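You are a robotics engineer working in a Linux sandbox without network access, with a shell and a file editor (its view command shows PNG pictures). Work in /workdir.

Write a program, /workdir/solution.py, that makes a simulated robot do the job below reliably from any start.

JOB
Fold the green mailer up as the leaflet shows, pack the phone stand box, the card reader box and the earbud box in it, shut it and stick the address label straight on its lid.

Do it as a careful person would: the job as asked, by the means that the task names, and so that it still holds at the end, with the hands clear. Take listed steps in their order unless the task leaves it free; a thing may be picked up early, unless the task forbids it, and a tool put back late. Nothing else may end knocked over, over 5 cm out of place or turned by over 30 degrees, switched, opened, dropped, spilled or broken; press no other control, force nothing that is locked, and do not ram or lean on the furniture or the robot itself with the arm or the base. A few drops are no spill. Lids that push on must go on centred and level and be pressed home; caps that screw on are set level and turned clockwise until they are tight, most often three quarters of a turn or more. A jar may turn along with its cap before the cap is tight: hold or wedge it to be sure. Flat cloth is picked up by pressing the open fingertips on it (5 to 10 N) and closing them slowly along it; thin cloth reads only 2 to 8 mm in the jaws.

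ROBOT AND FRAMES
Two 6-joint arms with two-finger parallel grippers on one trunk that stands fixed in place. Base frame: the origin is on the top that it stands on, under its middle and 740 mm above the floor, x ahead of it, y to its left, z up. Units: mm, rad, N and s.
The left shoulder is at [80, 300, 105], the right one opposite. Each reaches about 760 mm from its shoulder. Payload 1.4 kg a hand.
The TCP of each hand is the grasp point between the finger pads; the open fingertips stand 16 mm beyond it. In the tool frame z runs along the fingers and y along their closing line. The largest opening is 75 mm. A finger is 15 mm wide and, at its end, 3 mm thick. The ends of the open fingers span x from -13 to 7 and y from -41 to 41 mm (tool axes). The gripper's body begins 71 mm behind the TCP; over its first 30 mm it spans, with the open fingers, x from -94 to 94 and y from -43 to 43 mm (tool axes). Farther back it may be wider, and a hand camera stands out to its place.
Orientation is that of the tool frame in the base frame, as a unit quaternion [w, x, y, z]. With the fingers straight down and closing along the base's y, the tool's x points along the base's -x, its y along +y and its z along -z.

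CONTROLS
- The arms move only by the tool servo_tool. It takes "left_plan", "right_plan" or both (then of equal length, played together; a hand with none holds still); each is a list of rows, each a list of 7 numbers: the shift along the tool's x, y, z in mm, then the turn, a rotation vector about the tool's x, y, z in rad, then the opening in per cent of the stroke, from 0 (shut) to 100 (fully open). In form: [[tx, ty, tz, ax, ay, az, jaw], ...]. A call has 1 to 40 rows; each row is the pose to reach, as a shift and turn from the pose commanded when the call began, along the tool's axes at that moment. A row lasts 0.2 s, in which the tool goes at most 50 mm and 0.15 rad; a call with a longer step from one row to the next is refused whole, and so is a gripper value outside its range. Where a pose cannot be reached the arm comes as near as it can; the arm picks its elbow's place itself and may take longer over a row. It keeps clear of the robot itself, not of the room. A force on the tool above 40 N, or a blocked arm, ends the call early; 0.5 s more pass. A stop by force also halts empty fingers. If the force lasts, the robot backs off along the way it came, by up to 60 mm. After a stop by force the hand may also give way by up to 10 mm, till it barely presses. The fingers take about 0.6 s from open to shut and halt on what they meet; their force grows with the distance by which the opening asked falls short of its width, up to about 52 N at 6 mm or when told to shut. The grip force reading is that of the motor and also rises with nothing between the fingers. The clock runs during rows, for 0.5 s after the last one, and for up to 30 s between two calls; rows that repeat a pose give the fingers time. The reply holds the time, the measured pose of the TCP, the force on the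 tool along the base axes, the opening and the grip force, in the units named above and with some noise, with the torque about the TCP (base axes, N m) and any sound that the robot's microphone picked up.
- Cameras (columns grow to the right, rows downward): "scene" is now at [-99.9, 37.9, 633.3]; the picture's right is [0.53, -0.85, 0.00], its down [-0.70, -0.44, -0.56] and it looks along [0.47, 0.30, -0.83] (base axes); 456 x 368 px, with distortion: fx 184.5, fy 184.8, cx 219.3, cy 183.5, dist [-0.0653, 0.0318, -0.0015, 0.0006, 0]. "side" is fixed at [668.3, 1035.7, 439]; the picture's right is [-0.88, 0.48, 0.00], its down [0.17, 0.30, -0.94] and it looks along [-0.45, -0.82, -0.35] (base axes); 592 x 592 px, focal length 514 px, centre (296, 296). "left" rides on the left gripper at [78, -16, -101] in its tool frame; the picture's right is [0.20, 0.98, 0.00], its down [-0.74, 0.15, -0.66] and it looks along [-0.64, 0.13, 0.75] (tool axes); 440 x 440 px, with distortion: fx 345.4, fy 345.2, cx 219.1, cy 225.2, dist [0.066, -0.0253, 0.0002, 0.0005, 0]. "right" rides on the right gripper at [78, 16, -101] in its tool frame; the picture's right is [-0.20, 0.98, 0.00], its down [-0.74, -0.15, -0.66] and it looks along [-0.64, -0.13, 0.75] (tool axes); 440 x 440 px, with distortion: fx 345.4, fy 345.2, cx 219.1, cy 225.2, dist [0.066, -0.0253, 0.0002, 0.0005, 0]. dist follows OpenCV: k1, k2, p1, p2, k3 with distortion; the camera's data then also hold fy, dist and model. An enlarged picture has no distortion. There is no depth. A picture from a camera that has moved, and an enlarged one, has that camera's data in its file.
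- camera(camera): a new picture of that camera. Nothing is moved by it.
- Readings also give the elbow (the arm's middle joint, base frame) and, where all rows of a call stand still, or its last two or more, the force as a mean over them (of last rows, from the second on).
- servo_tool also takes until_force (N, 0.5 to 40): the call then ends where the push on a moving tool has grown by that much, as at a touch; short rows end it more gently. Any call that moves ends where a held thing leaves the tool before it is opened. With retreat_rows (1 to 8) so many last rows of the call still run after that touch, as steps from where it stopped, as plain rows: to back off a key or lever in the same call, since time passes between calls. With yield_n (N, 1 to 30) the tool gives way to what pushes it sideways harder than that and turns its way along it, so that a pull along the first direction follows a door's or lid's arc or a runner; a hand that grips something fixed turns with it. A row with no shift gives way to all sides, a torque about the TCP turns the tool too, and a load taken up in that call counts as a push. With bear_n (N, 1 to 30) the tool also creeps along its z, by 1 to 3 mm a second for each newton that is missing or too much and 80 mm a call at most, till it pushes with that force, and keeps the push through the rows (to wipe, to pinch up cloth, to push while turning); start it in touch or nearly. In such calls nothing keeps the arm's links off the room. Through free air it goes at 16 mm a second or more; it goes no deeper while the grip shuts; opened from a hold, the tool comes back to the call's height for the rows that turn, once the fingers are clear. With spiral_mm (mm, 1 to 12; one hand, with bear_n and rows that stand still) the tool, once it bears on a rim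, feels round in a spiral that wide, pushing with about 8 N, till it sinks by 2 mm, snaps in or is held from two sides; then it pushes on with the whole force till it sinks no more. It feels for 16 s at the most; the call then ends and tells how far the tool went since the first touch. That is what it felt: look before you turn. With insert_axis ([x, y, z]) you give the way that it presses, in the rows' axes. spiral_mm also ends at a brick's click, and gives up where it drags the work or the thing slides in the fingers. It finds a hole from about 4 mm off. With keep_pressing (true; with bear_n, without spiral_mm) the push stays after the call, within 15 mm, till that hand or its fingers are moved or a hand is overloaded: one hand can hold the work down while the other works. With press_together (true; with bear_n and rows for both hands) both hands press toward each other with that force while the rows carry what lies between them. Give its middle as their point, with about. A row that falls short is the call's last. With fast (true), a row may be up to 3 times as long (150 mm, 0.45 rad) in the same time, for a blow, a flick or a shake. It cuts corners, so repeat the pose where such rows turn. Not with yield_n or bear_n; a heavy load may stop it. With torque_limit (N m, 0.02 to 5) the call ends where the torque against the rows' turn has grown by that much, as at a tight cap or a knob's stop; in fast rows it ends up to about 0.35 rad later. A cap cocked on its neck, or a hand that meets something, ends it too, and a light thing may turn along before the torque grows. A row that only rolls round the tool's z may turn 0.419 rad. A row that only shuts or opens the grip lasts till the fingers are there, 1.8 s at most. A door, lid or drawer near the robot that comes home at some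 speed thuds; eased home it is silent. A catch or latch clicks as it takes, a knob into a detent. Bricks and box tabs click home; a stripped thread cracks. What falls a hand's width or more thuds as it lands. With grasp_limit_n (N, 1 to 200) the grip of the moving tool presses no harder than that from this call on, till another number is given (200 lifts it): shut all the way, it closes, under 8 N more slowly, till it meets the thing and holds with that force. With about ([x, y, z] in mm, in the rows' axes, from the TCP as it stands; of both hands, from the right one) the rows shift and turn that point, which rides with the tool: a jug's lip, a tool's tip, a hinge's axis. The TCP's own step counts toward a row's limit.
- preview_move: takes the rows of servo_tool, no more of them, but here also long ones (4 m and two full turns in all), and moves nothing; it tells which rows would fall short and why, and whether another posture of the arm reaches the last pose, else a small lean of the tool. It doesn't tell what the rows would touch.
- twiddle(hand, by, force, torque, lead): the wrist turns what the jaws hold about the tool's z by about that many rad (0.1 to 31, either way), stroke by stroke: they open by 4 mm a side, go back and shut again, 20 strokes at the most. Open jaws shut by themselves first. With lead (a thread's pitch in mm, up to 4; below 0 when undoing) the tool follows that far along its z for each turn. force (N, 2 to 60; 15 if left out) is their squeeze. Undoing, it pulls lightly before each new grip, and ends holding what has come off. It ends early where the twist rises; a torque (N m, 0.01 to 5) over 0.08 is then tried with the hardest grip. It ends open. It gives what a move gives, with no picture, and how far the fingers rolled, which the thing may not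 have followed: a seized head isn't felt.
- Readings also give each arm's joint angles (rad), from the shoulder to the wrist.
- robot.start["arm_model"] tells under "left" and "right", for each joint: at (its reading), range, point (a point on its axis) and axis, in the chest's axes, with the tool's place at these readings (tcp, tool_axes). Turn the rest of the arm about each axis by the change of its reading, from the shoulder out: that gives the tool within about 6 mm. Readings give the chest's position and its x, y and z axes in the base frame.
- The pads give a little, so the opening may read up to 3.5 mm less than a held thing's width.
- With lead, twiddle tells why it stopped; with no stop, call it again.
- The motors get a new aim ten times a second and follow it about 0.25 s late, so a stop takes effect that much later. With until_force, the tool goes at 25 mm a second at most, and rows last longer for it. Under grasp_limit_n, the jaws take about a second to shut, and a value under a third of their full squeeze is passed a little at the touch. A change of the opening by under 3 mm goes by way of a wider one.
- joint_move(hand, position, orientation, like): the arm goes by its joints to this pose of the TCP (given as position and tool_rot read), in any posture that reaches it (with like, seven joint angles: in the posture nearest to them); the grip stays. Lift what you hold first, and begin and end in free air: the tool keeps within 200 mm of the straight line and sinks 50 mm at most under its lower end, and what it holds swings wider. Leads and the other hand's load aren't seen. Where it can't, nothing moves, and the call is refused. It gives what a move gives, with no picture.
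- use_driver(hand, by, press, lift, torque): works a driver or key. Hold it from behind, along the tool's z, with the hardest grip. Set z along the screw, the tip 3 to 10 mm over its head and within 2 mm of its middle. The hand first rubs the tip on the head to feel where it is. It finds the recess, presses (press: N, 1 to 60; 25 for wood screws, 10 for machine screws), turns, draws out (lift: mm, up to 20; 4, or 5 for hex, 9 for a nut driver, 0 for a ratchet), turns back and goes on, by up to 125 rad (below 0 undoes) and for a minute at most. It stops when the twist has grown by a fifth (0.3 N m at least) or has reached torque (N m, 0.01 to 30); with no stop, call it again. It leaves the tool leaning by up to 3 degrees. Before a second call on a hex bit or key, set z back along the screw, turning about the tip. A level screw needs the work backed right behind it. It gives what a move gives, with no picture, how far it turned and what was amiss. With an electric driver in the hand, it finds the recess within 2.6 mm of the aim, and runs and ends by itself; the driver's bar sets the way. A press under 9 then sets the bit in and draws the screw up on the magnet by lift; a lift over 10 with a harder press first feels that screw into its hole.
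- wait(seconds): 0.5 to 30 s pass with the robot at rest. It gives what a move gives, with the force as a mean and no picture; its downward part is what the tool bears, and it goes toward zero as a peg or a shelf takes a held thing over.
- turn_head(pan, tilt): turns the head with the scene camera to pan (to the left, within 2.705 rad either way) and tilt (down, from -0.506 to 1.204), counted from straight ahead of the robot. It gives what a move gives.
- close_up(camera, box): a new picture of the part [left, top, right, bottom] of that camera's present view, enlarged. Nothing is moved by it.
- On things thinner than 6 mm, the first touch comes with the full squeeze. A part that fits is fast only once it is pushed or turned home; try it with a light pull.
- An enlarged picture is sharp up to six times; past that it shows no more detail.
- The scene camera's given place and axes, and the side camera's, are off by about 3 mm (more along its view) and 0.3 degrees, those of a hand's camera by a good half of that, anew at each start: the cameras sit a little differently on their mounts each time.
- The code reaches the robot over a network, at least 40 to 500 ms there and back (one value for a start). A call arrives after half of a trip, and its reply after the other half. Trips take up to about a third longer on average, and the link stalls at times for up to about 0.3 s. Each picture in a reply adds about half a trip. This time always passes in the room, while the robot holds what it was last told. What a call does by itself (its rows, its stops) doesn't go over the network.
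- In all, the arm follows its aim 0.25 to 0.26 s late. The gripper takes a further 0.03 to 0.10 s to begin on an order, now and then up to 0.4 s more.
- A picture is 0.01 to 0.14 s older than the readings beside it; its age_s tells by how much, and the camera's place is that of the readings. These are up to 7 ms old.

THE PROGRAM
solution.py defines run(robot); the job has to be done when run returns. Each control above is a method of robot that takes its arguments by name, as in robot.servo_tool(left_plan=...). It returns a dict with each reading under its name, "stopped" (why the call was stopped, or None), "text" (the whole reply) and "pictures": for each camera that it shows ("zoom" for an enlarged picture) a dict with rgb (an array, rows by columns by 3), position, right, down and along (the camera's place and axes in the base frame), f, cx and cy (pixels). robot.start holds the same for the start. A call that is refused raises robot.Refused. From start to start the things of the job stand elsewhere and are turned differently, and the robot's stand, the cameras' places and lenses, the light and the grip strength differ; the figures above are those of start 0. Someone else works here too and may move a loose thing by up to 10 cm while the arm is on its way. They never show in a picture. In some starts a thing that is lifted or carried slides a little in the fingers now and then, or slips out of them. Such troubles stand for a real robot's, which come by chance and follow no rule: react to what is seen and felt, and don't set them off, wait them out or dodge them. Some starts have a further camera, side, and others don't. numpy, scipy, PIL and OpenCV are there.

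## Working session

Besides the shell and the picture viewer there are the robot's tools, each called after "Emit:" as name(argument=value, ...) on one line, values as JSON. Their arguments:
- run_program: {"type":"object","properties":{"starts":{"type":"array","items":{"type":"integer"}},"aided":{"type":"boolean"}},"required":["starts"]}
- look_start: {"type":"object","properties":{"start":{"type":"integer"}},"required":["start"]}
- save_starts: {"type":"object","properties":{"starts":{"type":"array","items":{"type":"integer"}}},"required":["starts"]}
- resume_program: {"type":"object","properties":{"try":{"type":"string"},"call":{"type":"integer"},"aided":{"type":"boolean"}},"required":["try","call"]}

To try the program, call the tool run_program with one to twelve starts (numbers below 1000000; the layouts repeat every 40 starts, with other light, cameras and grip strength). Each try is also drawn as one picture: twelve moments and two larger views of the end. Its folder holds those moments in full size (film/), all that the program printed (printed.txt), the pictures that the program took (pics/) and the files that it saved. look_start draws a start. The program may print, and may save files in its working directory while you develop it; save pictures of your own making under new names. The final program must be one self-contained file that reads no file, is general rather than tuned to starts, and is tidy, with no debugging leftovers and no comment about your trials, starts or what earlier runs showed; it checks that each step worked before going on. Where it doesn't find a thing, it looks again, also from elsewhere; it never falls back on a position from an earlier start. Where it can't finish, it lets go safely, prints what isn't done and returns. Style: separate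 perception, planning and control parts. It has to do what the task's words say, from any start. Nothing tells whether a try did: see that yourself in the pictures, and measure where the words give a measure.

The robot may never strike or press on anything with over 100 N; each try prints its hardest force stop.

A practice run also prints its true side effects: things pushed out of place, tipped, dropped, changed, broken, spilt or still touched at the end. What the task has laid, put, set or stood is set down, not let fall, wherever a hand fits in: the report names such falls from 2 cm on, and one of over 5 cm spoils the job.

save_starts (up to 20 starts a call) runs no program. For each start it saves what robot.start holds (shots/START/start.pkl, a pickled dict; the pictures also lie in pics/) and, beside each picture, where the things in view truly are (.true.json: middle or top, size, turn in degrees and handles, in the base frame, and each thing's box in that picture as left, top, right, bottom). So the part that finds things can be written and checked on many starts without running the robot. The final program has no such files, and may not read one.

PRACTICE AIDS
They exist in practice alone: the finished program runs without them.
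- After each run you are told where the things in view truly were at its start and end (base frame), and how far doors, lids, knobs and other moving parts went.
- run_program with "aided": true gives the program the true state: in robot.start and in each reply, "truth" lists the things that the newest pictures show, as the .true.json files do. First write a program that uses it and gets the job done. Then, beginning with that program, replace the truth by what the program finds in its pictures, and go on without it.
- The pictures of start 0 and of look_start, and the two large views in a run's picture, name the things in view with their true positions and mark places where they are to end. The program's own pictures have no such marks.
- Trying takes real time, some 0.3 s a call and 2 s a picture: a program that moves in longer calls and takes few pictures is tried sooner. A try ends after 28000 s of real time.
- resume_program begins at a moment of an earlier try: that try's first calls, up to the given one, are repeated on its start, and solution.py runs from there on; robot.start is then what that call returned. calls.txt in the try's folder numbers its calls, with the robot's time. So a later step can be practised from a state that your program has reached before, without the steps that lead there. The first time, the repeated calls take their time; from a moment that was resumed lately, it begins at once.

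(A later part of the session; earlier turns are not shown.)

```bash
cd /workdir; ls dev; wc -l dev/p*.py dev/e.py dev/x.py; cat dev/e.py; cat dev/x.py
```

```text
b.sh
cal23.json
dbg.py
e.py
e_full.py
e_main.py
ed.py
fits.pkl
l.sh
lay.py
lib.py
lib0.py
lib2.py
m.sh
mont.py
p0_geom.py
p1_see.py
p1_v1.py
p2_arm.py
p2_old.py
p3_ctl.py
p4_plan.py
p5_moves.py
p5_old.py
p5_v2.py
p6_v2.py
p6_work.py
p7_eyes.py
p8_job.py
selfhit.pkl
t1.py
t10.py
t11.py
t12.py
t13.py
t14.py
t15.py
t2.py
t20.py
t21.py
t22.py
t23.py
t24.py
t25.py
t3.py
t30.py
t31.py
t32.py
t33.py
t4.py
t40.py
t41.py
t42.py
t43.py
t44.py
t45.py
t46.py
t47.py
t48.py
t49.py
t5.py
t6.py
t7.py
t8.py
t9.py
tw.py
twin.py
tws.sh
x.py
   162 dev/p0_geom.py
   288 dev/p1_see.py
   173 dev/p1_v1.py
   136 dev/p2_arm.py
    86 dev/p2_old.py
   177 dev/p3_ctl.py
   376 dev/p4_plan.py
   513 dev/p5_moves.py
   252 dev/p5_old.py
   286 dev/p5_v2.py
   198 dev/p6_v2.py
   412 dev/p6_work.py
   319 dev/p7_eyes.py
   170 dev/p8_job.py
    24 dev/e.py
    99 dev/x.py
  3671 total
def main(robot):
    c=X.get(robot,1); W=FLAT_PLACES[0]
    c.do('survey',c.survey)
    for n in ITEMS:
        if n in c.room.things: c.do('park '+n[:4],c.park,n,[blend(c.room.place,W,t) for t in (0,.5,1)]+[EAR_PLACES[0],SIDE_PLACES['+'][0],SIDE_PLACES['-'][0]])
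    c.do('pf',c.lift,'front',45,tries=4)
    c.do('slide',c.move_mailer,W,15)
    for t in '-+': c.do('pi'+t,c.lift,'inner'+t,20,tries=3)
    c.do('bend',c.stand_front)
    c.do('crease',c.lift_back)
    c.do('back',c.stand_back)
    for n in ('front ear-','back ear-','front ear+','back ear+'): c.do(n,c.turn_ear,n)
    for t in '-+': c.do('curl'+t,c.curl,t)
    for t in '-+':
        c.do('turn'+t,c.move_mailer,SIDE_PLACES[t][0],20)
        c.do('roll'+t,c.lock_side,t,tries=1)
    for t in '+-': c.do('wing'+t,c.turn_wing,'wing'+t)
    c.do('turnlid',c.move_mailer,LID_PLACES[0],20)
    z=CARD
    for n in ITEMS:
        if n in c.room.things or n in c.done: c.do(n,c.pack,n,z); z+=ITEMS[n].size[2]
    c.do('tb',c.crease_lid,tries=1)
    c.do('ti',c.shut_lid,tries=1)
    c.do('label',c.stick_label,tries=1)

# ---- dev experiment helper (aided)
import os
TN={'front':'front wall','back':'back wall','lid':'lid','tuck':'tuck flap'}
for t_,s_ in (('+','right'),('-','left')):
    for a_,b_ in (('front ear','front ear'),('back ear','back ear'),('outer','outer wall'),('top','wall top'),('inner','inner wall'),('wing','lid wing')): TN[a_+t_]=s_+' '+b_
class Proxy:
    def __init__(s,robot): s.r=robot; s.n=0; s.start=robot.start; s.Refused=robot.Refused; s.tr={}; s.last=[]; s.t=0; s.note(robot.start)
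    def note(s,r):
        T=r.get('truth') or []; s.truth=T; s.t=r.get('time_s',s.t)
        for t in T: s.tr[t['name'].replace('green mailer ','')]=t
        s.last=[t['name'].replace('green mailer ','') for t in T]
        for l in r.get('text','').splitlines():
            if 'heard' in l or 'sound' in l.lower(): print('  SOUND',l[:100])
    def __getattr__(s,k):
        def f(**a): s.n+=1; r=getattr(s.r,k)(**a); s.note(r); return r
        return f
def ang(a): return ' '.join('%s=%.0f'%(k.replace('ront ear','e').replace('ack ear','e'),v) for k,v in a.items() if abs(v)>1.5)
class XE(Eyes):
    TRUE=True; LOG=False
    def truth_angles(s): R=s.robot; return {n:R.tr[t]['now'] for n,t in TN.items() if t in R.last}
    def track(s,view):
        R=s.robot; ta=s.truth_angles(); before=copy.deepcopy(s.belief)
        if s.TRUE: s.expect(ta,0.7)
        ok=Eyes.track(s,view); z,n,met=s.belief.last
        o=''
        if 'green mailer' in R.last:
            m=R.tr['green mailer']; o='err %s %.1f'%(np.round(s.place[:2,3]-m['centre'][:2]).astype(int),wrap(np.degrees(yaw_of(s.place))-m['yaw'],90))
        if s.LOG or not ok: print('   see',view.source,ok,'%d/%d'%(met.sum(),len(met)),o)
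        s.k=getattr(s,'k',0)+1; v=copy.copy(view); v.eye=None; v.known={}; v.smooth=v.shares=None
        dump((v,before['mailer'],before.spread('mailer'),s.belief['mailer'],ta,ok,R.truth),'v%03d.pkl'%s.k)
        return ok
class X(Job):
    @staticmethod
    def get(robot,verbose=1):
        P=Proxy(robot)
        if 'arm_model' in robot.start and robot.start.get('time_s',0)<2:
            c=X.__new__(X); A=Arms(P); Hands.__init__(c,A,XE(A)); c.done=[]; c.n=0; c.side=View(robot.start['pictures']['side']) if 'side' in robot.start['pictures'] else None
        else:
            t0=robot.start['time_s']; print('t0',t0)
            for f in sorted(glob.glob('/workdir/runs/*/ck_*.pkl'),key=lambda f:(abs(float(f.split('_')[-1][:-4])-t0)//3,-int(f.split('/')[3][:3])))[:12]:
                c,P.n,P.tr=undump(f); e=max(np.abs(c.arms[h].q-np.array(robot.start[h+'_joint angles'])[JOINTS]).max() for h in HANDS)
                if e<.02: break
            else: raise Exception('no checkpoint')
            print('resumed',f)
        if 'TW' in globals():
            M=TW.body('floor'); c.eyes.belief.put('mailer',np.r_[M[:2,3],yaw_of(M),np.zeros(len(CARD_SHAPE.creases))],np.full(3+len(CARD_SHAPE.creases),.01)); c.expect(TW.angles(),.7)
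            for h in HANDS: c.eyes.belief.put(h,0*Kinematics.SPREAD,Kinematics.SPREAD*.01)
            for n in TW.loose:
                if n in ITEMS: B=TW.body(n); c.eyes.belief.put(n,[*B[:2,3],yaw_of(B)],[1,1,.01])
            c.eyes.recall(c.eyes.belief); c.refresh(); X.look_round=X.look; c.first=os.environ['FROM']; c.side=None
        c.robot=c.arms.robot=c.eyes.robot=P; c.verbose=verbose; c.room.__dict__.setdefault('caution',0); return c
    def do(s,tag,f,*a,tries=2):
        if getattr(s,'first',None) in (tag,None): s.first=None
        if tag in s.done or s.first: return
        t=time.time(); s.attempt(f,*a,tries=tries); s.done.append(tag); s.obs(tag); P=s.robot; s.arms.wait(0.5)
        s.robot=s.arms.robot=s.eyes.robot=None
        dump((s,P.n,P.tr),'ck_%s_%.1f.pkl'%(tag.replace(' ','_'),P.t)); s.robot=s.arms.robot=s.eyes.robot=P
        M=s.room.place; print('DONE',tag,'call',P.n,'t=%.0f'%P.t,np.round(M[:2,3]),'%.0f'%np.degrees(yaw_of(M)),ang(s.angles))
    def look(s,*h):
        Job.look(s,*h)
        if s.eyes.TRUE and s.side and len(s.eyes.truth_angles())<14:
            s.snap(apply(s.room.place,(-30,0,40)),170,'side'); s.expect(s.eyes.truth_angles(),0.7)
    def way(s,hand,start,goal,openings,solids,balls,load=None):
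        w=Job.way(s,hand,start,goal,openings,solids,balls,load)
        if not w:
            kin=s.arms[hand].kin; f=lambda q,o:'%.0f/%.0f'%(clearance(arm_balls(kin,q[None],o),solids,balls)[0],own_clearance(kin,arm_balls(kin,q[None],o))[0])
            print('   noway',hand,np.round(np.degrees(start)),f(start,openings[0]),np.round(np.degrees(goal)),f(goal,openings[1]))
            s.nw=getattr(s,'nw',0)+1; dump((hand,kin,start,goal,openings,solids,balls,load),'noway%d.pkl'%s.nw)
        return w
    def obs(s,tag): pass
    def snap(s,P,half=100,tag=''):
        if s.side is None: return
        c=s.side; uv=c.project(np.array(P,float)); k=c.f[0]*half/apply(inv(c.pose),P)[2]
        try: r=s.arms.take(s.robot.close_up(camera='side',box=[int(uv[0]-k),int(uv[1]-k),int(uv[0]+k),int(uv[1]+k)]))
        except s.robot.Refused: return
        s.save(r['pictures']['zoom'],tag)
    def cam(s,cam,tag=''): s.save(s.arms.take(s.robot.camera(camera=cam))['pictures'][cam],tag)
    def save(s,p,tag):
        s.n+=1; cv2.imwrite('s%02d_%s.png'%(s.n,tag.replace(' ','_')),(255*(p['rgb'][:,:,::-1]/255.)**0.7).astype(np.uint8))
    def trace(s,h,st,effort,lag):
        if not s.verbose: return
        if st.tag=='feel': print('  feel %.1f'%lag); return
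        if s.verbose==2 and st.tag=='down': s.snap(s.arms[h].tip,55,'down')
        A=s.arms; R=s.robot; a=A[h]; B=inv(s.room.place); now={n:R.tr[t]['now'] for n,t in TN.items() if t in R.last and (abs(R.tr[t]['now']-s.angles.get(n,0))>2.5 or abs(st.angles.get(n,0)-s.angles.get(n,0))>2.5)}
        m=R.tr.get('green mailer'); err=apply(B@a.pose,st.spot)-apply(st.pose,st.spot)
        print(' ',st.tag or '',np.round(apply(B@a.pose,st.spot)).astype(int),'e',np.round(err).astype(int),'f%.0f l%.1f'%(effort,lag),'w%.1f g%.0f'%(a.opening,a.grip),np.round(B[:3,:3]@a.force).astype(int),'M%s y%.0f t%.0f'%(np.round(apply(B,m['centre'])[:2]).astype(int),wrap(m['yaw']-np.degrees(yaw_of(s.room.place)),90),m.get('tilt',0)) if 'green mailer' in R.last else '',ang(now))
    def planned(s,plan):
        plan=Job.planned(s,plan)
        f=lambda T:'b%.0f d%.0f'%(bearing_of(T[:3,2]),np.degrees(np.arcsin(-T[2,2])))
        if s.verbose: print('PLAN',plan.hand,'%.1f'%plan.cost,f(plan.stations[0].pose),'->',f(plan.stations[-1].pose),'hold '+str(np.round(apply(plan.holder[-2].pose,(0,0,TIP))[:2]))+f(plan.holder[-2].pose) if plan.holder else '')
        return plan

import sys,traceback
def run(robot):
    out=sys.stdout; sys.stdout=open('log.txt','w',1)
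    try: main(robot)
    except Exception as e: traceback.print_exc(limit=-3,file=sys.stdout); print(repr(e)[:100],file=out)
    finally: sys.stdout=out
```

```bash
cd /workdir; cat dev/p8_job.py
```

```text
# ----------------------------------------------------------------------------
# The job, step by step
# ----------------------------------------------------------------------------

class Job(Hands):

    def __init__(self, robot):
        arms = Arms(robot)
        super().__init__(arms, Eyes(arms))

    def attempt(self, step, *args, tries=4):
        """Runs a step; after trouble it frees the hands, looks again and starts the step anew."""
        for left in range(tries)[::-1]:
            try:
                return step(*args)
            except Trouble as trouble:
                print(f"{step.__name__}: {trouble}")
                self.come_free()
                self.room.caution += 8 * ("robot's body" in str(trouble))
                if not left:
                    raise
                self.look_round()

    def look(self, *hands):
        """Looks at the mailer from the head and from some hands."""
        for hand in hands:
            self.eyes.track(self.eyes.hand_view(hand))
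        self.eyes.track(self.eyes.head_view(apply(self.eyes.place, (-50, 0, 40)), 230))
        self.refresh()

    def look_round(self):
        self.look()
        view = self.eyes.whole_view()
        self.eyes.ground.add(view)
        for name in ("label", *ITEMS):
            self.eyes.find_box(view, name)
        self.refresh()

    def survey(self):
        """Finds the things, and learns how each arm errs by looking at the blank from several postures."""
        eyes, view = self.eyes, self.eyes.scene_view(self.eyes.head)
        if not eyes.find_blank(view):
            raise Trouble("the mailer was not found")
        for name in ("label", *ITEMS):
            eyes.find_box(view, name)
        self.refresh()
        aims = apply(self.room.place, [(x, y, 0) for x in (-90, 0, 80) for y in (-130, 0, 130)])
        for hand in sorted(HANDS, key=lambda h: np.linalg.norm(self.arms[h].tip - aims[4])):
            arm, used = self.arms[hand], []
            self.make_way(other(hand), [np.array([[*aims[4][:2], z, 200] for z in (100, 300)])])
            for _ in range(8):
                q = lookouts(self.room, {}, hand, arm.mount, aims, (260, 380), self.rng, [self.balls(other(hand))])
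                fresh = np.min([np.minimum(np.linalg.norm(q - each, axis=1), 1.3) for each in used], 0) if used else 0
                self.travel([(hand, q[np.argmax(fresh - 0.3 * np.linalg.norm(q - arm.true_q, axis=1))], FULL)])
                if eyes.fit(eyes.hand_view(hand), "mailer", (12, 7, 4, 2.5, 2), rough=len(used) < 3):
                    used.append(arm.true_q)
                self.refresh()
                if len(used) == 5:
                    break
            else:
                raise Trouble(f"the {hand} arm could not be calibrated")
        for point in ((200, -500), (-350, -300), (-350, 300), (200, 500), self.room.place[:2, 3]):
            view = eyes.turn_head(point)
            eyes.ground.add(view)
            for name in ("label", *ITEMS):
                if name not in eyes.belief:
                    eyes.find_box(view, name)
        self.room.table, self.room.fixtures = eyes.ground.outline(), eyes.ground.fixtures()
        self.refresh()

    def park(self, name, places):
        """Moves a box out of the way of the blank at some places, if it is in it."""
        box = self.room.things[name]
        if distance_to_blank(box.corners[:, :2], places).min() < 70:
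            plan = plan_transfer(self.room, self.angles, name, parking(self.room, self.eyes.ground, name, places))
            if plan:
                self.transfer(plan, name)

    def planned(self, plan):
        if plan is None:
            raise Trouble("no way to do it was found")
        return plan

    def arranged(self, places, planner, *args):
        """A plan for a move. Where it cannot be done as the mailer lies, that is first moved to one of some places."""
        places = list(places)
        plan = planner(self.room, self.angles, *args)
        while plan is None and places:
            place = places.pop(0)
            if self.room.card_clearance(place, self.angles) > 5 and planner(self.room.at(place), self.angles, *args):
                self.move_mailer(place, 10)
                plan = planner(self.room, self.angles, *args)
        return self.planned(plan)

    def lift(self, name, wanted):
        """Pinches a flap up till it rests at an angle."""
        plan = self.arranged(FLAT_PLACES * (name != "front"), plan_pinch, name)
        self.pinch(plan, name, wanted)
        self.look(plan.hand)
        if self.angles[name] + self.angles.get("top" + name[-1], 0) < wanted - 6:
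            raise Trouble(f"the {name} flap did not stay up")

    def move_mailer(self, goal, tolerance=30):
        for _ in range(5):
            distance, turn = gap(self.room.place, goal)
            if distance + 150 * turn < tolerance:
                return
            plan = self.planned(plan_slide(self.room, self.angles, goal))
            self.slide(plan)
            self.look(plan.hand)
        raise Trouble("the mailer did not follow")

    def stand_front(self):
        plan = self.arranged(FLAT_PLACES, plan_bend_front)
        self.bend_front(plan, 15)
        self.look(plan.hand)

    def lift_back(self):
        plan = self.arranged(FLAT_PLACES, plan_crease_back)
        self.crease_back(plan, 14)
        self.look(plan.hand)

    def stand_back(self):
        plan = self.arranged(BACK_PLACES, plan_fold_back)
        self.fold(plan, 15, "back", 90)
        self.look(plan.hand)

    def turn_ear(self, name):
        plan = self.arranged(EAR_PLACES, plan_ear, name)
        self.fold(plan, 10, name, 85)
        self.look(plan.hand)

    def curl(self, tag):
        plan = self.arranged(EAR_PLACES, plan_curl, tag)
        self.fold(plan, 3, "outer" + tag, 45)
        self.look(plan.hand)

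    def lock_side(self, tag):
        plan = self.arranged(SIDE_PLACES[tag], plan_roll, tag)
        self.roll(plan, tag)
        self.look(plan.hand)

    def turn_wing(self, name):
        plan = self.arranged(EAR_PLACES, plan_wing, name)
        self.fold(plan, 18, name, 95)
        self.look(plan.hand)

    def pack(self, name, height):
        """Puts a box in the middle of the mailer, on what lies there."""
        def plan_pack(room, angles):
            return plan_transfer(room, angles, name, [room.place @ flat_pose(-3, 0, np.pi / 2, height)], 45.0)
        self.transfer(self.arranged(LID_PLACES, plan_pack), name)

    def crease_lid(self):
        plan = self.arranged(LID_PLACES, plan_bend_tuck)
        self.bend_tuck(plan)
        self.look(plan.hand)

    def shut_lid(self):
        plan = self.planned(plan_tuck_in(self.room, self.angles))
        self.tuck_in(plan, 15)
        self.look(plan.hand)

    def stick_label(self):
        plan = self.planned(plan_label(self.room, self.angles, flat_pose(*self.eyes.belief["label"])))
        if not self.take_label(plan):
            raise Trouble("the label did not come off")
        self.lay_label(plan)
```

```bash
cd /workdir; cat dev/p6_work.py
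```

```text
# ----------------------------------------------------------------------------
# Control, part 2: carrying out plans
# ----------------------------------------------------------------------------

SQUEEZE = 13


class Hands:
    """Takes the hands through free air and along the stations of a plan."""

    def __init__(self, arms, eyes):
        self.arms, self.eyes = arms, eyes
        self.room = Room({hand: arms[hand].kin for hand in HANDS}, np.eye(4), {})
        self.angles = {}
        self.rng = np.random.default_rng(0)
        self.holder = self.carrier = self.holding = None

    def refresh(self):
        self.room.place, self.room.things, self.angles = self.eyes.place, self.eyes.solids(), self.eyes.angles

    def expect(self, *args, **more):
        self.eyes.expect(*args, **more)
        self.refresh()

    def glance(self, hand):
        """Lines a hand up with the mailer by its own camera."""
        was = self.room.place
        self.eyes.track(self.eyes.hand_view(hand))
        self.refresh()
        distance, turn = gap(was, self.room.place)
        if distance + 150 * turn > 25:
            raise Trouble("the mailer has moved")

    def balls(self, hand):
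        arm = self.arms[hand]
        return coarse(arm_balls(arm.kin, arm.true_q, arm.opening))

    def check(self, why):
        if why:
            raise Trouble(why)

    def way(self, hand, start, goal, openings, solids, balls, load=None):
        """Rows that lead through free air from some true joint angles to others, or None."""
        kin = self.arms[hand].kin
        way = route(kin, start, goal, openings, solids, balls, self.rng, load)
        return way and [(stop - kin.departure(stop - kin.errors[:6]), np.zeros(6), jaw if load is None else 0) for stop, jaw in way]

    def travel(self, *orders):
        """Takes the first of some orders for which the ways are free; each is a list of hand, true joint angles and opening."""
        solids = self.room.solids(self.angles)
        for legs in orders:
            now, ways = {hand: (self.arms[hand].true_q, self.arms[hand].opening) for hand in HANDS}, []
            for hand, q, opening in legs:
                balls = coarse(arm_balls(self.arms[other(hand)].kin, *now[other(hand)]))
                ways.append({hand: self.way(hand, now[hand][0], q, (now[hand][1], opening), solids, [balls])})
                now[hand] = q, opening
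                if not ways[-1][hand]:
                    break
            else:
                for way in ways:
                    self.check(self.arms.play(way, grasp_limit_n=200))
                return
        raise Trouble("there is no free way for the hands")

    def leg(self, hand, station):
        return hand, self.arms[hand].kin.solve(self.room.place @ station.pose)[0], station.opening

    def legs_aside(self, hand, balls):
        """The leg that takes a hand clear of some balls, if it is not."""
        arm = self.arms[hand]
        if clearance(arm_balls(arm.kin, arm.true_q[None], arm.opening), {}, balls, ("table",))[0] > 20:
            return []
        q = np.column_stack([*grid(np.linspace(-1.6, 0.6, 12), (-0.2, 0.1, 0.4), (0.9, 1.3), (0.6, 1.1), [np.pi / 2], [0.0])])
        free = clearance(arm_balls(arm.kin, q, arm.opening), self.room.solids(self.angles), [*balls, self.balls(other(hand))])
        return [(hand, q[np.argmin(np.abs(q - arm.true_q) @ [3, 1, 1, 1, 1, 1] - free)], arm.jaw)]

    def make_way(self, hand, balls):
        self.travel(self.legs_aside(hand, balls))

    def passage(self, leg):
        """The balls that an arm passes through on the straight way to a leg's end, with room to spare."""
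        arm = self.arms[leg[0]]
        return coarse(arm_balls(arm.kin, np.linspace(arm.true_q, leg[1], 6), arm.opening)) + [0, 0, 0, 15]

    def prepare(self, plan):
        """Brings the hands to the start of a plan, the holder pressing."""
        work, idle = self.leg(plan.hand, plan.stations[0]), other(plan.hand)
        if plan.holder:
            hold = self.leg(idle, plan.holder[-1])
            self.travel(self.legs_aside(plan.hand, [self.passage(hold)]) + [hold, work], self.legs_aside(idle, [self.passage(work)]) + [work, hold])
            self.glance(idle)
            self.hold(idle, plan.holder)
        else:
            self.travel(self.legs_aside(idle, [self.passage(work), self.room.sweep(plan.hand, plan.stations)]) + [work])

    def goal(self, station, force=NO_FORCE, opening=None):
        return Goal(self.room.place_at(station) @ station.pose, station.opening if opening is None else opening, force, station.spot)

    def hold(self, hand, stations, force=PRESS):
        """Presses the mailer down."""
        self.press(hand, self.room.place @ stations[-2].pose, force)
        self.holder, self.holding = hand, force

    def let_go(self):
        hand, self.holder = self.holder, None
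        if hand:
            self.arms.move({hand: [Goal(force=-EZ * self.holding / 3), Goal(shift(14 * EZ) @ self.arms[hand].aim)]})

    def come_free(self):
        """After trouble: lets go of the mailer where it is and draws the hands back along their fingers."""
        self.let_go()
        hand, self.carrier = self.carrier, None
        if hand:
            self.arms.move({hand: [Goal(opening=45)]}, hold=3, grasp_limit_n=200)
        for hand in HANDS:
            arm = self.arms[hand]
            if arm.tip[2] < 75:
                self.arms.move({hand: [Goal(shift(-60 * arm.aim[:3, 2]) @ arm.aim)]}, step=12)

    def step(self, hand, goals, **options):
        """Moves the working hand; the holding hand leans against its push."""
        paths = {hand: goals}
        if self.holder:
            paths[self.holder] = [Goal(force=-EZ * self.holding - 0.5 * goal.force * [1, 1, 0]) for goal in goals]
        self.check(self.arms.move(paths, **options))

    def follow(self, hand, stations, effort=0.0):
        """Goes along stations, pushing as hard as it takes where they say so. Returns that force and what it lacks, mm."""
        arm, lag = self.arms[hand], 0.0
        for station in stations:
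            if station.push is None:
                effort = 0.0
                self.step(hand, [self.goal(station)], step=12 if station.touch and station.tag != "near" else 25)
                if station.tag == "near":
                    self.glance(hand)
                    self.step(hand, [self.goal(station)])
                    self.arms.settle([hand])
                self.trace(hand, station, effort, 0)
                continue
            push, effort = self.room.place[:3, :3] @ station.push, max(effort, 3.0 * bool(station.grip and station.push[2] > 0.2))
            for _ in range(4 if station is stations[-1] else 2):
                goal = self.goal(station, effort * push)
                self.step(hand, [goal], step=10)
                lag = (apply(goal.pose, station.spot) - apply(arm.pose, station.spot)) @ push
                self.trace(hand, station, effort, lag)
                if abs(lag) > 1:
                    effort = np.clip(effort + 0.9 * lag / max(push @ arm.softness(station.spot) @ push, 0.8), 0, 18)
                if abs(lag) < (1.5 if station is stations[-1] else 6):
                    break
        return effort, lag

    def trace(self, hand, station, effort, lag):
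        pass

    def press(self, hand, T, force, spot=(1, 0, TIP)):
        """Sets the tool down at about a pose and presses there. Gives the pose at the height that it was found."""
        self.step(hand, [Goal(shift(4 * EZ) @ T), Goal(shift(-5 * EZ) @ T)], step=4, hold=1)
        height = (apply(self.arms[hand].pose, spot) - apply(T, spot))[2]
        self.trace(hand, Station(T[None], 0, {}, spot=spot, tag="feel"), force, height)
        T = shift(height * EZ) @ T
        self.step(hand, [Goal(T, force=-force * t * EZ, spot=spot) for t in (0.6, 1)])
        return T

    def transfer(self, plan, name):
        """Carries a box from where the hand's camera finds it."""
        hand, arm, was = plan.hand, self.arms[plan.hand], self.room.things[name]
        above, take, lifted, over, near, put, off = plan.stations
        place = self.room.place
        self.prepare(plan)
        found = self.eyes.find_box(self.eyes.hand_view(hand), name)
        self.refresh()
        box = self.room.things[name]
        distance, turn = gap(was.pose, box.pose)
        if not found or distance + 60 * turn > 30:
            raise Trouble(f"the {name} is not where it was")
        source = box.pose @ inv(was.pose) @ place
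        held, solids = inv(source @ take.pose), self.room.solids(self.angles)
        del solids[name]
        ends = arm.kin.solve(np.array([source @ lifted.pose, place @ over.pose]))[0]
        way = self.way(hand, *ends, [box.size[1]] * 2, solids, [self.balls(other(hand))], apply(held, box.corners))
        if not way:
            raise Trouble(f"there is no free way for the {name}")
        self.step(hand, [Goal(shift(22 * EZ) @ source @ take.pose)])
        self.arms.settle([hand], tolerance=2)
        self.step(hand, [Goal(source @ take.pose)], step=12)
        self.step(hand, [Goal(opening=0)], hold=2, grasp_limit_n=35)
        if abs(arm.opening - box.size[1]) > 5:
            self.step(hand, [Goal(opening=take.opening), Goal(source @ above.pose)], grasp_limit_n=200)
            raise Trouble(f"the {name} was missed")
        self.step(hand, [Goal(source @ lifted.pose)])
        if self.arms.play({hand: way}) and abs(arm.opening - box.size[1]) > 5:
            raise Trouble(f"the {name} slipped from the hand")
        self.arms.move({hand: [Goal(place @ over.pose), Goal(place @ near.pose)]}, step=20)
        self.arms.settle([hand])
        self.arms.move({hand: [Goal(place @ put.pose)]}, step=10)
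        self.step(hand, [Goal(opening=put.opening)], hold=1, grasp_limit_n=200)
        self.step(hand, [Goal(place @ off.pose)], step=15)
        T = place @ put.pose @ held @ box.pose
        self.eyes.belief.put(name, [*T[:2, 3], yaw_of(T)], [4, 4, 0.08])
        found = self.eyes.find_box(self.eyes.hand_view(hand), name) or self.eyes.find_box(self.eyes.whole_view(), name)
        self.refresh()
        if not found:
            raise Trouble(f"the {name} was lost on the way")

    def take_wall(self, plan):
        """Grips the front wall, which stands it upright."""
        hand, (above, astride, grip) = plan.hand, plan.stations[:3]
        self.prepare(Plan(0, hand, plan.stations))
        self.glance(hand)
        self.follow(hand, [astride])
        self.carrier = hand
        self.step(hand, [self.goal(grip, opening=8), self.goal(grip, opening=0)], step=2, hold=3, grasp_limit_n=200)
        self.trace(hand, grip, 0, 0)
        if not 0.8 < self.arms[hand].opening < 8:
            raise Trouble("the front wall was not gripped")

    def free_wall(self, plan, grip, off, above):
        self.step(plan.hand, [self.goal(grip, opening=8), self.goal(off)], step=2)
        self.step(plan.hand, [self.goal(above)])
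        self.carrier = None

    def carry(self, hand, stations):
        self.step(hand, [self.goal(s, opening=0) for s in stations], step=14, turn=0.06)
        self.trace(hand, stations[-1], 0, 0)

    def slide(self, plan):
        """Moves the mailer by its front wall."""
        self.take_wall(plan)
        self.carry(plan.hand, plan.stations[3:-2])
        self.arms.settle([plan.hand], tolerance=2)
        self.free_wall(plan, *plan.stations[-3:])
        self.expect(place=plan.stations[-1].place, slip=4)

    def bend_front(self, plan, seconds):
        """Folds the front wall far over in the fingers and holds it so, that it may stay upright."""
        self.take_wall(plan)
        over, hand = plan.stations[3:-2], plan.hand
        self.carry(hand, over[:-1])
        self.arms.settle([hand], tries=2)
        self.arms.wait(seconds)
        self.trace(hand, over[-2], 0, 0)
        self.carry(hand, over[-2::-1] + over[-1:])
        self.free_wall(plan, *plan.stations[-3:])
        self.expect({"front": 90, "front ear+": -18, "front ear-": -18}, 8, slip=4)

    def crease_back(self, plan, seconds):
        """Lifts the floor by the front wall while the other hand pins the back wall to the table."""
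        hand, place = plan.hand, self.room.place
        self.take_wall(plan)
        self.room.place, self.angles = place, plan.stations[2].angles
        self.travel([self.leg(other(hand), plan.holder[-1])])
        self.hold(other(hand), plan.holder)
        up, down = ([s for s in plan.stations if s.tag == tag] for tag in ("up", "down"))
        self.carry(hand, up)
        self.arms.wait(seconds)
        self.trace(hand, up[-1], 0, 0)
        self.carry(hand, down[:1])
        self.let_go()
        self.room.place, self.angles = down[0].place, down[0].angles
        self.make_way(other(hand), [self.room.sweep(hand, down), *[card_balls(s.place, s.angles) for s in down]])
        self.room.place = place
        self.carry(hand, down[1:])
        self.free_wall(plan, *plan.stations[-3:])
        self.expect({"back": down[0].angles["back"]}, 10, slip=6)

    def pinch(self, plan, name, wanted):
        """Pinches a flap up, again and again till it should rest at the angle wanted."""
        hand, arm = plan.hand, self.arms[plan.hand]
        self.prepare(plan)
        _, near, _, down, *lift = plan.stations
        self.follow(hand, [near])
        first, length = -1 if lift[-1].pose[2, 1] > 0 else 1, FLAPS[name][0]
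        axis, most = self.room.place[:3, :3] @ PANELS[name].axis, np.degrees(gap(down.pose, lift[-1].pose)[1])
        T, corners = self.room.place @ down.pose, tip_corners(down.opening, first)
        inner = corners[apply(T, corners)[:, 2] < apply(T, corners)[:, 2].min() + 1].mean(0)
        middle = inner * [1, 0, 1]
        seated = self.press(hand, turn_about(apply(T, inner), -axis * CARD / down.opening) @ T, PRESS, middle)
        seated = turn_about(apply(seated, middle), axis * (rotvec(arm.pose[:3, :3] @ seated[:3, :3].T) @ axis)) @ seated
        rest, held = self.angles.get(name, 0) + self.angles.get("top" + name[-1], 0), True
        pivot = by_crease = apply(seated, inner)

        def rolled(angle, width, opening=None, share=1.0, press=PRESS):
            """The hand rolled about the inner fingertip, which bears that share more of the push than the outer one."""
            spot = inner + first * (width - down.opening) / 2 * EY
            T = turn_about(pivot, axis * np.radians(angle)) @ seated
            return Goal(shift(pivot - apply(T, spot)) @ T, opening, -press * EZ, middle + (spot - middle) * share)

        def holds(goals, squeeze, **options):
            why = self.arms.move({hand: goals}, turn=0.1, grasp_limit_n=squeeze, **options)
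            if why: print("   ", why[:90])
            self.trace(hand, down, 0, np.degrees(rotvec(arm.pose[:3, :3] @ seated[:3, :3].T) @ axis))
            return not why and arm.opening > (42 if rest < 10 else 8)

        for _ in range(4):
            reach, flat, roll = length * np.cos(np.radians(rest)), rest < 10, 3
            held = holds([rolled(3 * t, reach + 3, 0, t) for t in [0, 0, 0, *np.linspace(0, 1, 28 if flat else 6)]], 7)
            if held and flat:
                held = holds([rolled(a, arm.opening, share=t) for a, t in ((1.5, 0.5), (0, 0), (-1, -0.3))], 7, hold=3)
                pivot = pivot * EZ + apply(arm.pose, inner + first * (arm.opening + 2 - down.opening) / 2 * EY) * [1, 1, 0]
                held = held and holds([rolled(a, arm.opening + 2, share=t) for a, t in ((-1, -0.3), (-1, -0.3), (0, 0.3), (1, 1))], SQUEEZE)
            if held:
                roll = most
                held = holds([rolled(a, arm.opening + 2) for a in np.linspace(4, most, 13)], SQUEEZE if flat else 11, hold=6)
            if held:
                rest = max(rest, rest_after(most - 10 + np.degrees(np.arccos(min((arm.opening + 5.5) / length, 1)))))
            self.arms.move({hand: [rolled(roll, FULL, FULL, press=PRESS / 2), rolled(3, FULL, press=0)]}, step=6, turn=0.1, grasp_limit_n=200)
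            if not held or rest >= wanted:
                break
            pivot = by_crease - 2 * self.room.place[:3, :3] @ outward(name)
            self.step(hand, [Goal(shift(5 * EZ) @ arm.aim), Goal(shift(5 * EZ) @ rolled(3, FULL).pose), rolled(0, FULL, share=0, press=0)])
        self.step(hand, [Goal(shift(-65 * arm.aim[:3, 2]) @ arm.aim)], step=12)
        self.expect({name: rest}, 8 if held else 30, slip=4)

    def fold(self, plan, seconds, name, rest):
        """Pushes a panel along a plan, holds it there for a while, and eases it back to where it rests."""
        self.prepare(plan)
        effort, lag = self.follow(plan.hand, plan.stations[1:])
        if seconds:
            self.arms.wait(seconds)
        self.trace(plan.hand, plan.stations[-1], effort, lag)
        pushes = [s for s in plan.stations if s.push is not None][::-1]
        last = next((s for s in pushes if s.angles[name] < rest - 5), pushes[-1])
        back = pushes[1:pushes.index(last) + 1]
        R = self.room.place[:3, :3]
        goals = [self.goal(s, R @ s.push * effort * 0.7 * max(0, s.angles[name] - rest) / (pushes[0].angles[name] - rest)) for s in back]
        self.step(plan.hand, goals + [Goal(shift(-8 * R @ last.push) @ self.room.place @ last.pose)], step=14)
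        self.let_go()
        self.expect({name: rest}, 8, slip=4)

    def bend_tuck(self, plan):
        """Creases the tuck flap and the lid, bearing down along the lid so that the box stays put."""
        hand, (above, astride, grip, *led, loose, off) = plan.hand, plan.stations
        self.prepare(plan)
        self.glance(hand)
        self.follow(hand, [astride])
        self.carrier = hand
        self.step(hand, [self.goal(grip, opening=8), self.goal(grip, opening=0)], hold=3, grasp_limit_n=200)
        if not 0.8 < self.arms[hand].opening < 8:
            raise Trouble("the tuck flap was not gripped")
        for station in led:
            along = self.room.place[:3, :3] @ panel_poses(np.eye(4), station.angles)["lid"][:3, 0]
            self.step(hand, [self.goal(station, along * {"bend": 8, "swing": 4, "back": 0}[station.tag], 0)], step=12, turn=0.09)
            self.trace(hand, station, 0, 0)
        self.step(hand, [self.goal(loose)], hold=1)
        self.step(hand, [self.goal(off)])
        self.carrier = None
        self.expect({name: off.angles[name] for name in ("lid", "tuck")}, 8, slip=6)

    def tuck_in(self, plan, seconds):
        """Shuts the lid with the tuck flap inside the front wall, and holds it shut for a while."""
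        hand, (near, *led, shut, off) = plan.hand, plan.stations
        self.prepare(plan)
        self.follow(hand, [near])
        for station in led:
            self.step(hand, [self.goal(station)], step=8, turn=0.08)
            self.trace(hand, station, 0, 0)
        self.step(hand, [self.goal(shut), self.goal(shut, -10 * EZ)], step=6, hold=2)
        self.arms.wait(seconds)
        self.trace(hand, shut, 0, 0)
        self.step(hand, [self.goal(shut), self.goal(off)], step=8)
        self.expect({"lid": 90, "tuck": 90, "wing+": 92, "wing-": 92}, 5, slip=6)

    def take_label(self, plan):
        """Peels the label off the feeder. Tells whether it came."""
        hand, arm = plan.hand, self.arms[plan.hand]
        above, under, take, peeling, peeled = plan.stations[:5]
        self.prepare(Plan(0, hand, plan.stations))
        self.arms.settle([hand])
        self.step(hand, [self.goal(under)], step=10)
        self.arms.settle([hand])
        self.step(hand, [self.goal(take, opening=16), self.goal(take)], step=3, hold=3, grasp_limit_n=200)
        self.trace(hand, take, 0, 0)
        self.step(hand, [self.goal(peeling)], step=3, hold=2)
        self.trace(hand, peeling, 0, 0)
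        if apply(arm.aim, (0, 0, TIP))[2] - arm.tip[2] > 10:
            self.step(hand, [self.goal(take), self.goal(under), self.goal(above)], step=5)
            return False
        self.step(hand, [self.goal(peeled)], step=8)
        return True

    def lay_label(self, plan):
        """Lays the label on the lid, and draws the finger from under it while the other hand holds it down."""
        hand, (over, *laying, loose, drawn, off) = plan.hand, plan.stations[5:]
        self.make_way(other(hand), [self.room.sweep(hand, [over, *laying]), self.passage(self.leg(hand, over))])
        self.travel([self.leg(hand, over)])
        self.step(hand, [self.goal(laying[0])])
        self.arms.settle([hand])
        self.trace(hand, over, 0, 0)
        for station in laying[1:]:
            self.step(hand, [self.goal(station)], step=5)
            self.trace(hand, station, 0, 0)
        self.travel([self.leg(other(hand), plan.holder[-1])])
        self.hold(other(hand), plan.holder, 10)
        for station in (loose, drawn, off):
            self.step(hand, [self.goal(station)], step=5)
            self.trace(hand, station, 0, 0)
        self.let_go()

    def roll(self, plan, tag):
        """Rolls an inner wall over and squeezes it against the outer one till its tabs are home."""
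        hand, (*rolling, squeeze, loose, off) = plan.hand, plan.stations
        self.prepare(plan)
        self.follow(hand, rolling)
        self.step(hand, [self.goal(squeeze), Goal(opening=0)], step=4, hold=3, grasp_limit_n=200)
        self.trace(hand, squeeze, 0, 0)
        self.step(hand, [self.goal(loose)], hold=1)
        self.trace(hand, loose, 0, 0)
        self.step(hand, [self.goal(off)])
        self.let_go()
        self.expect(side_at(self.angles, tag, 90, 180), 8, slip=4)
```

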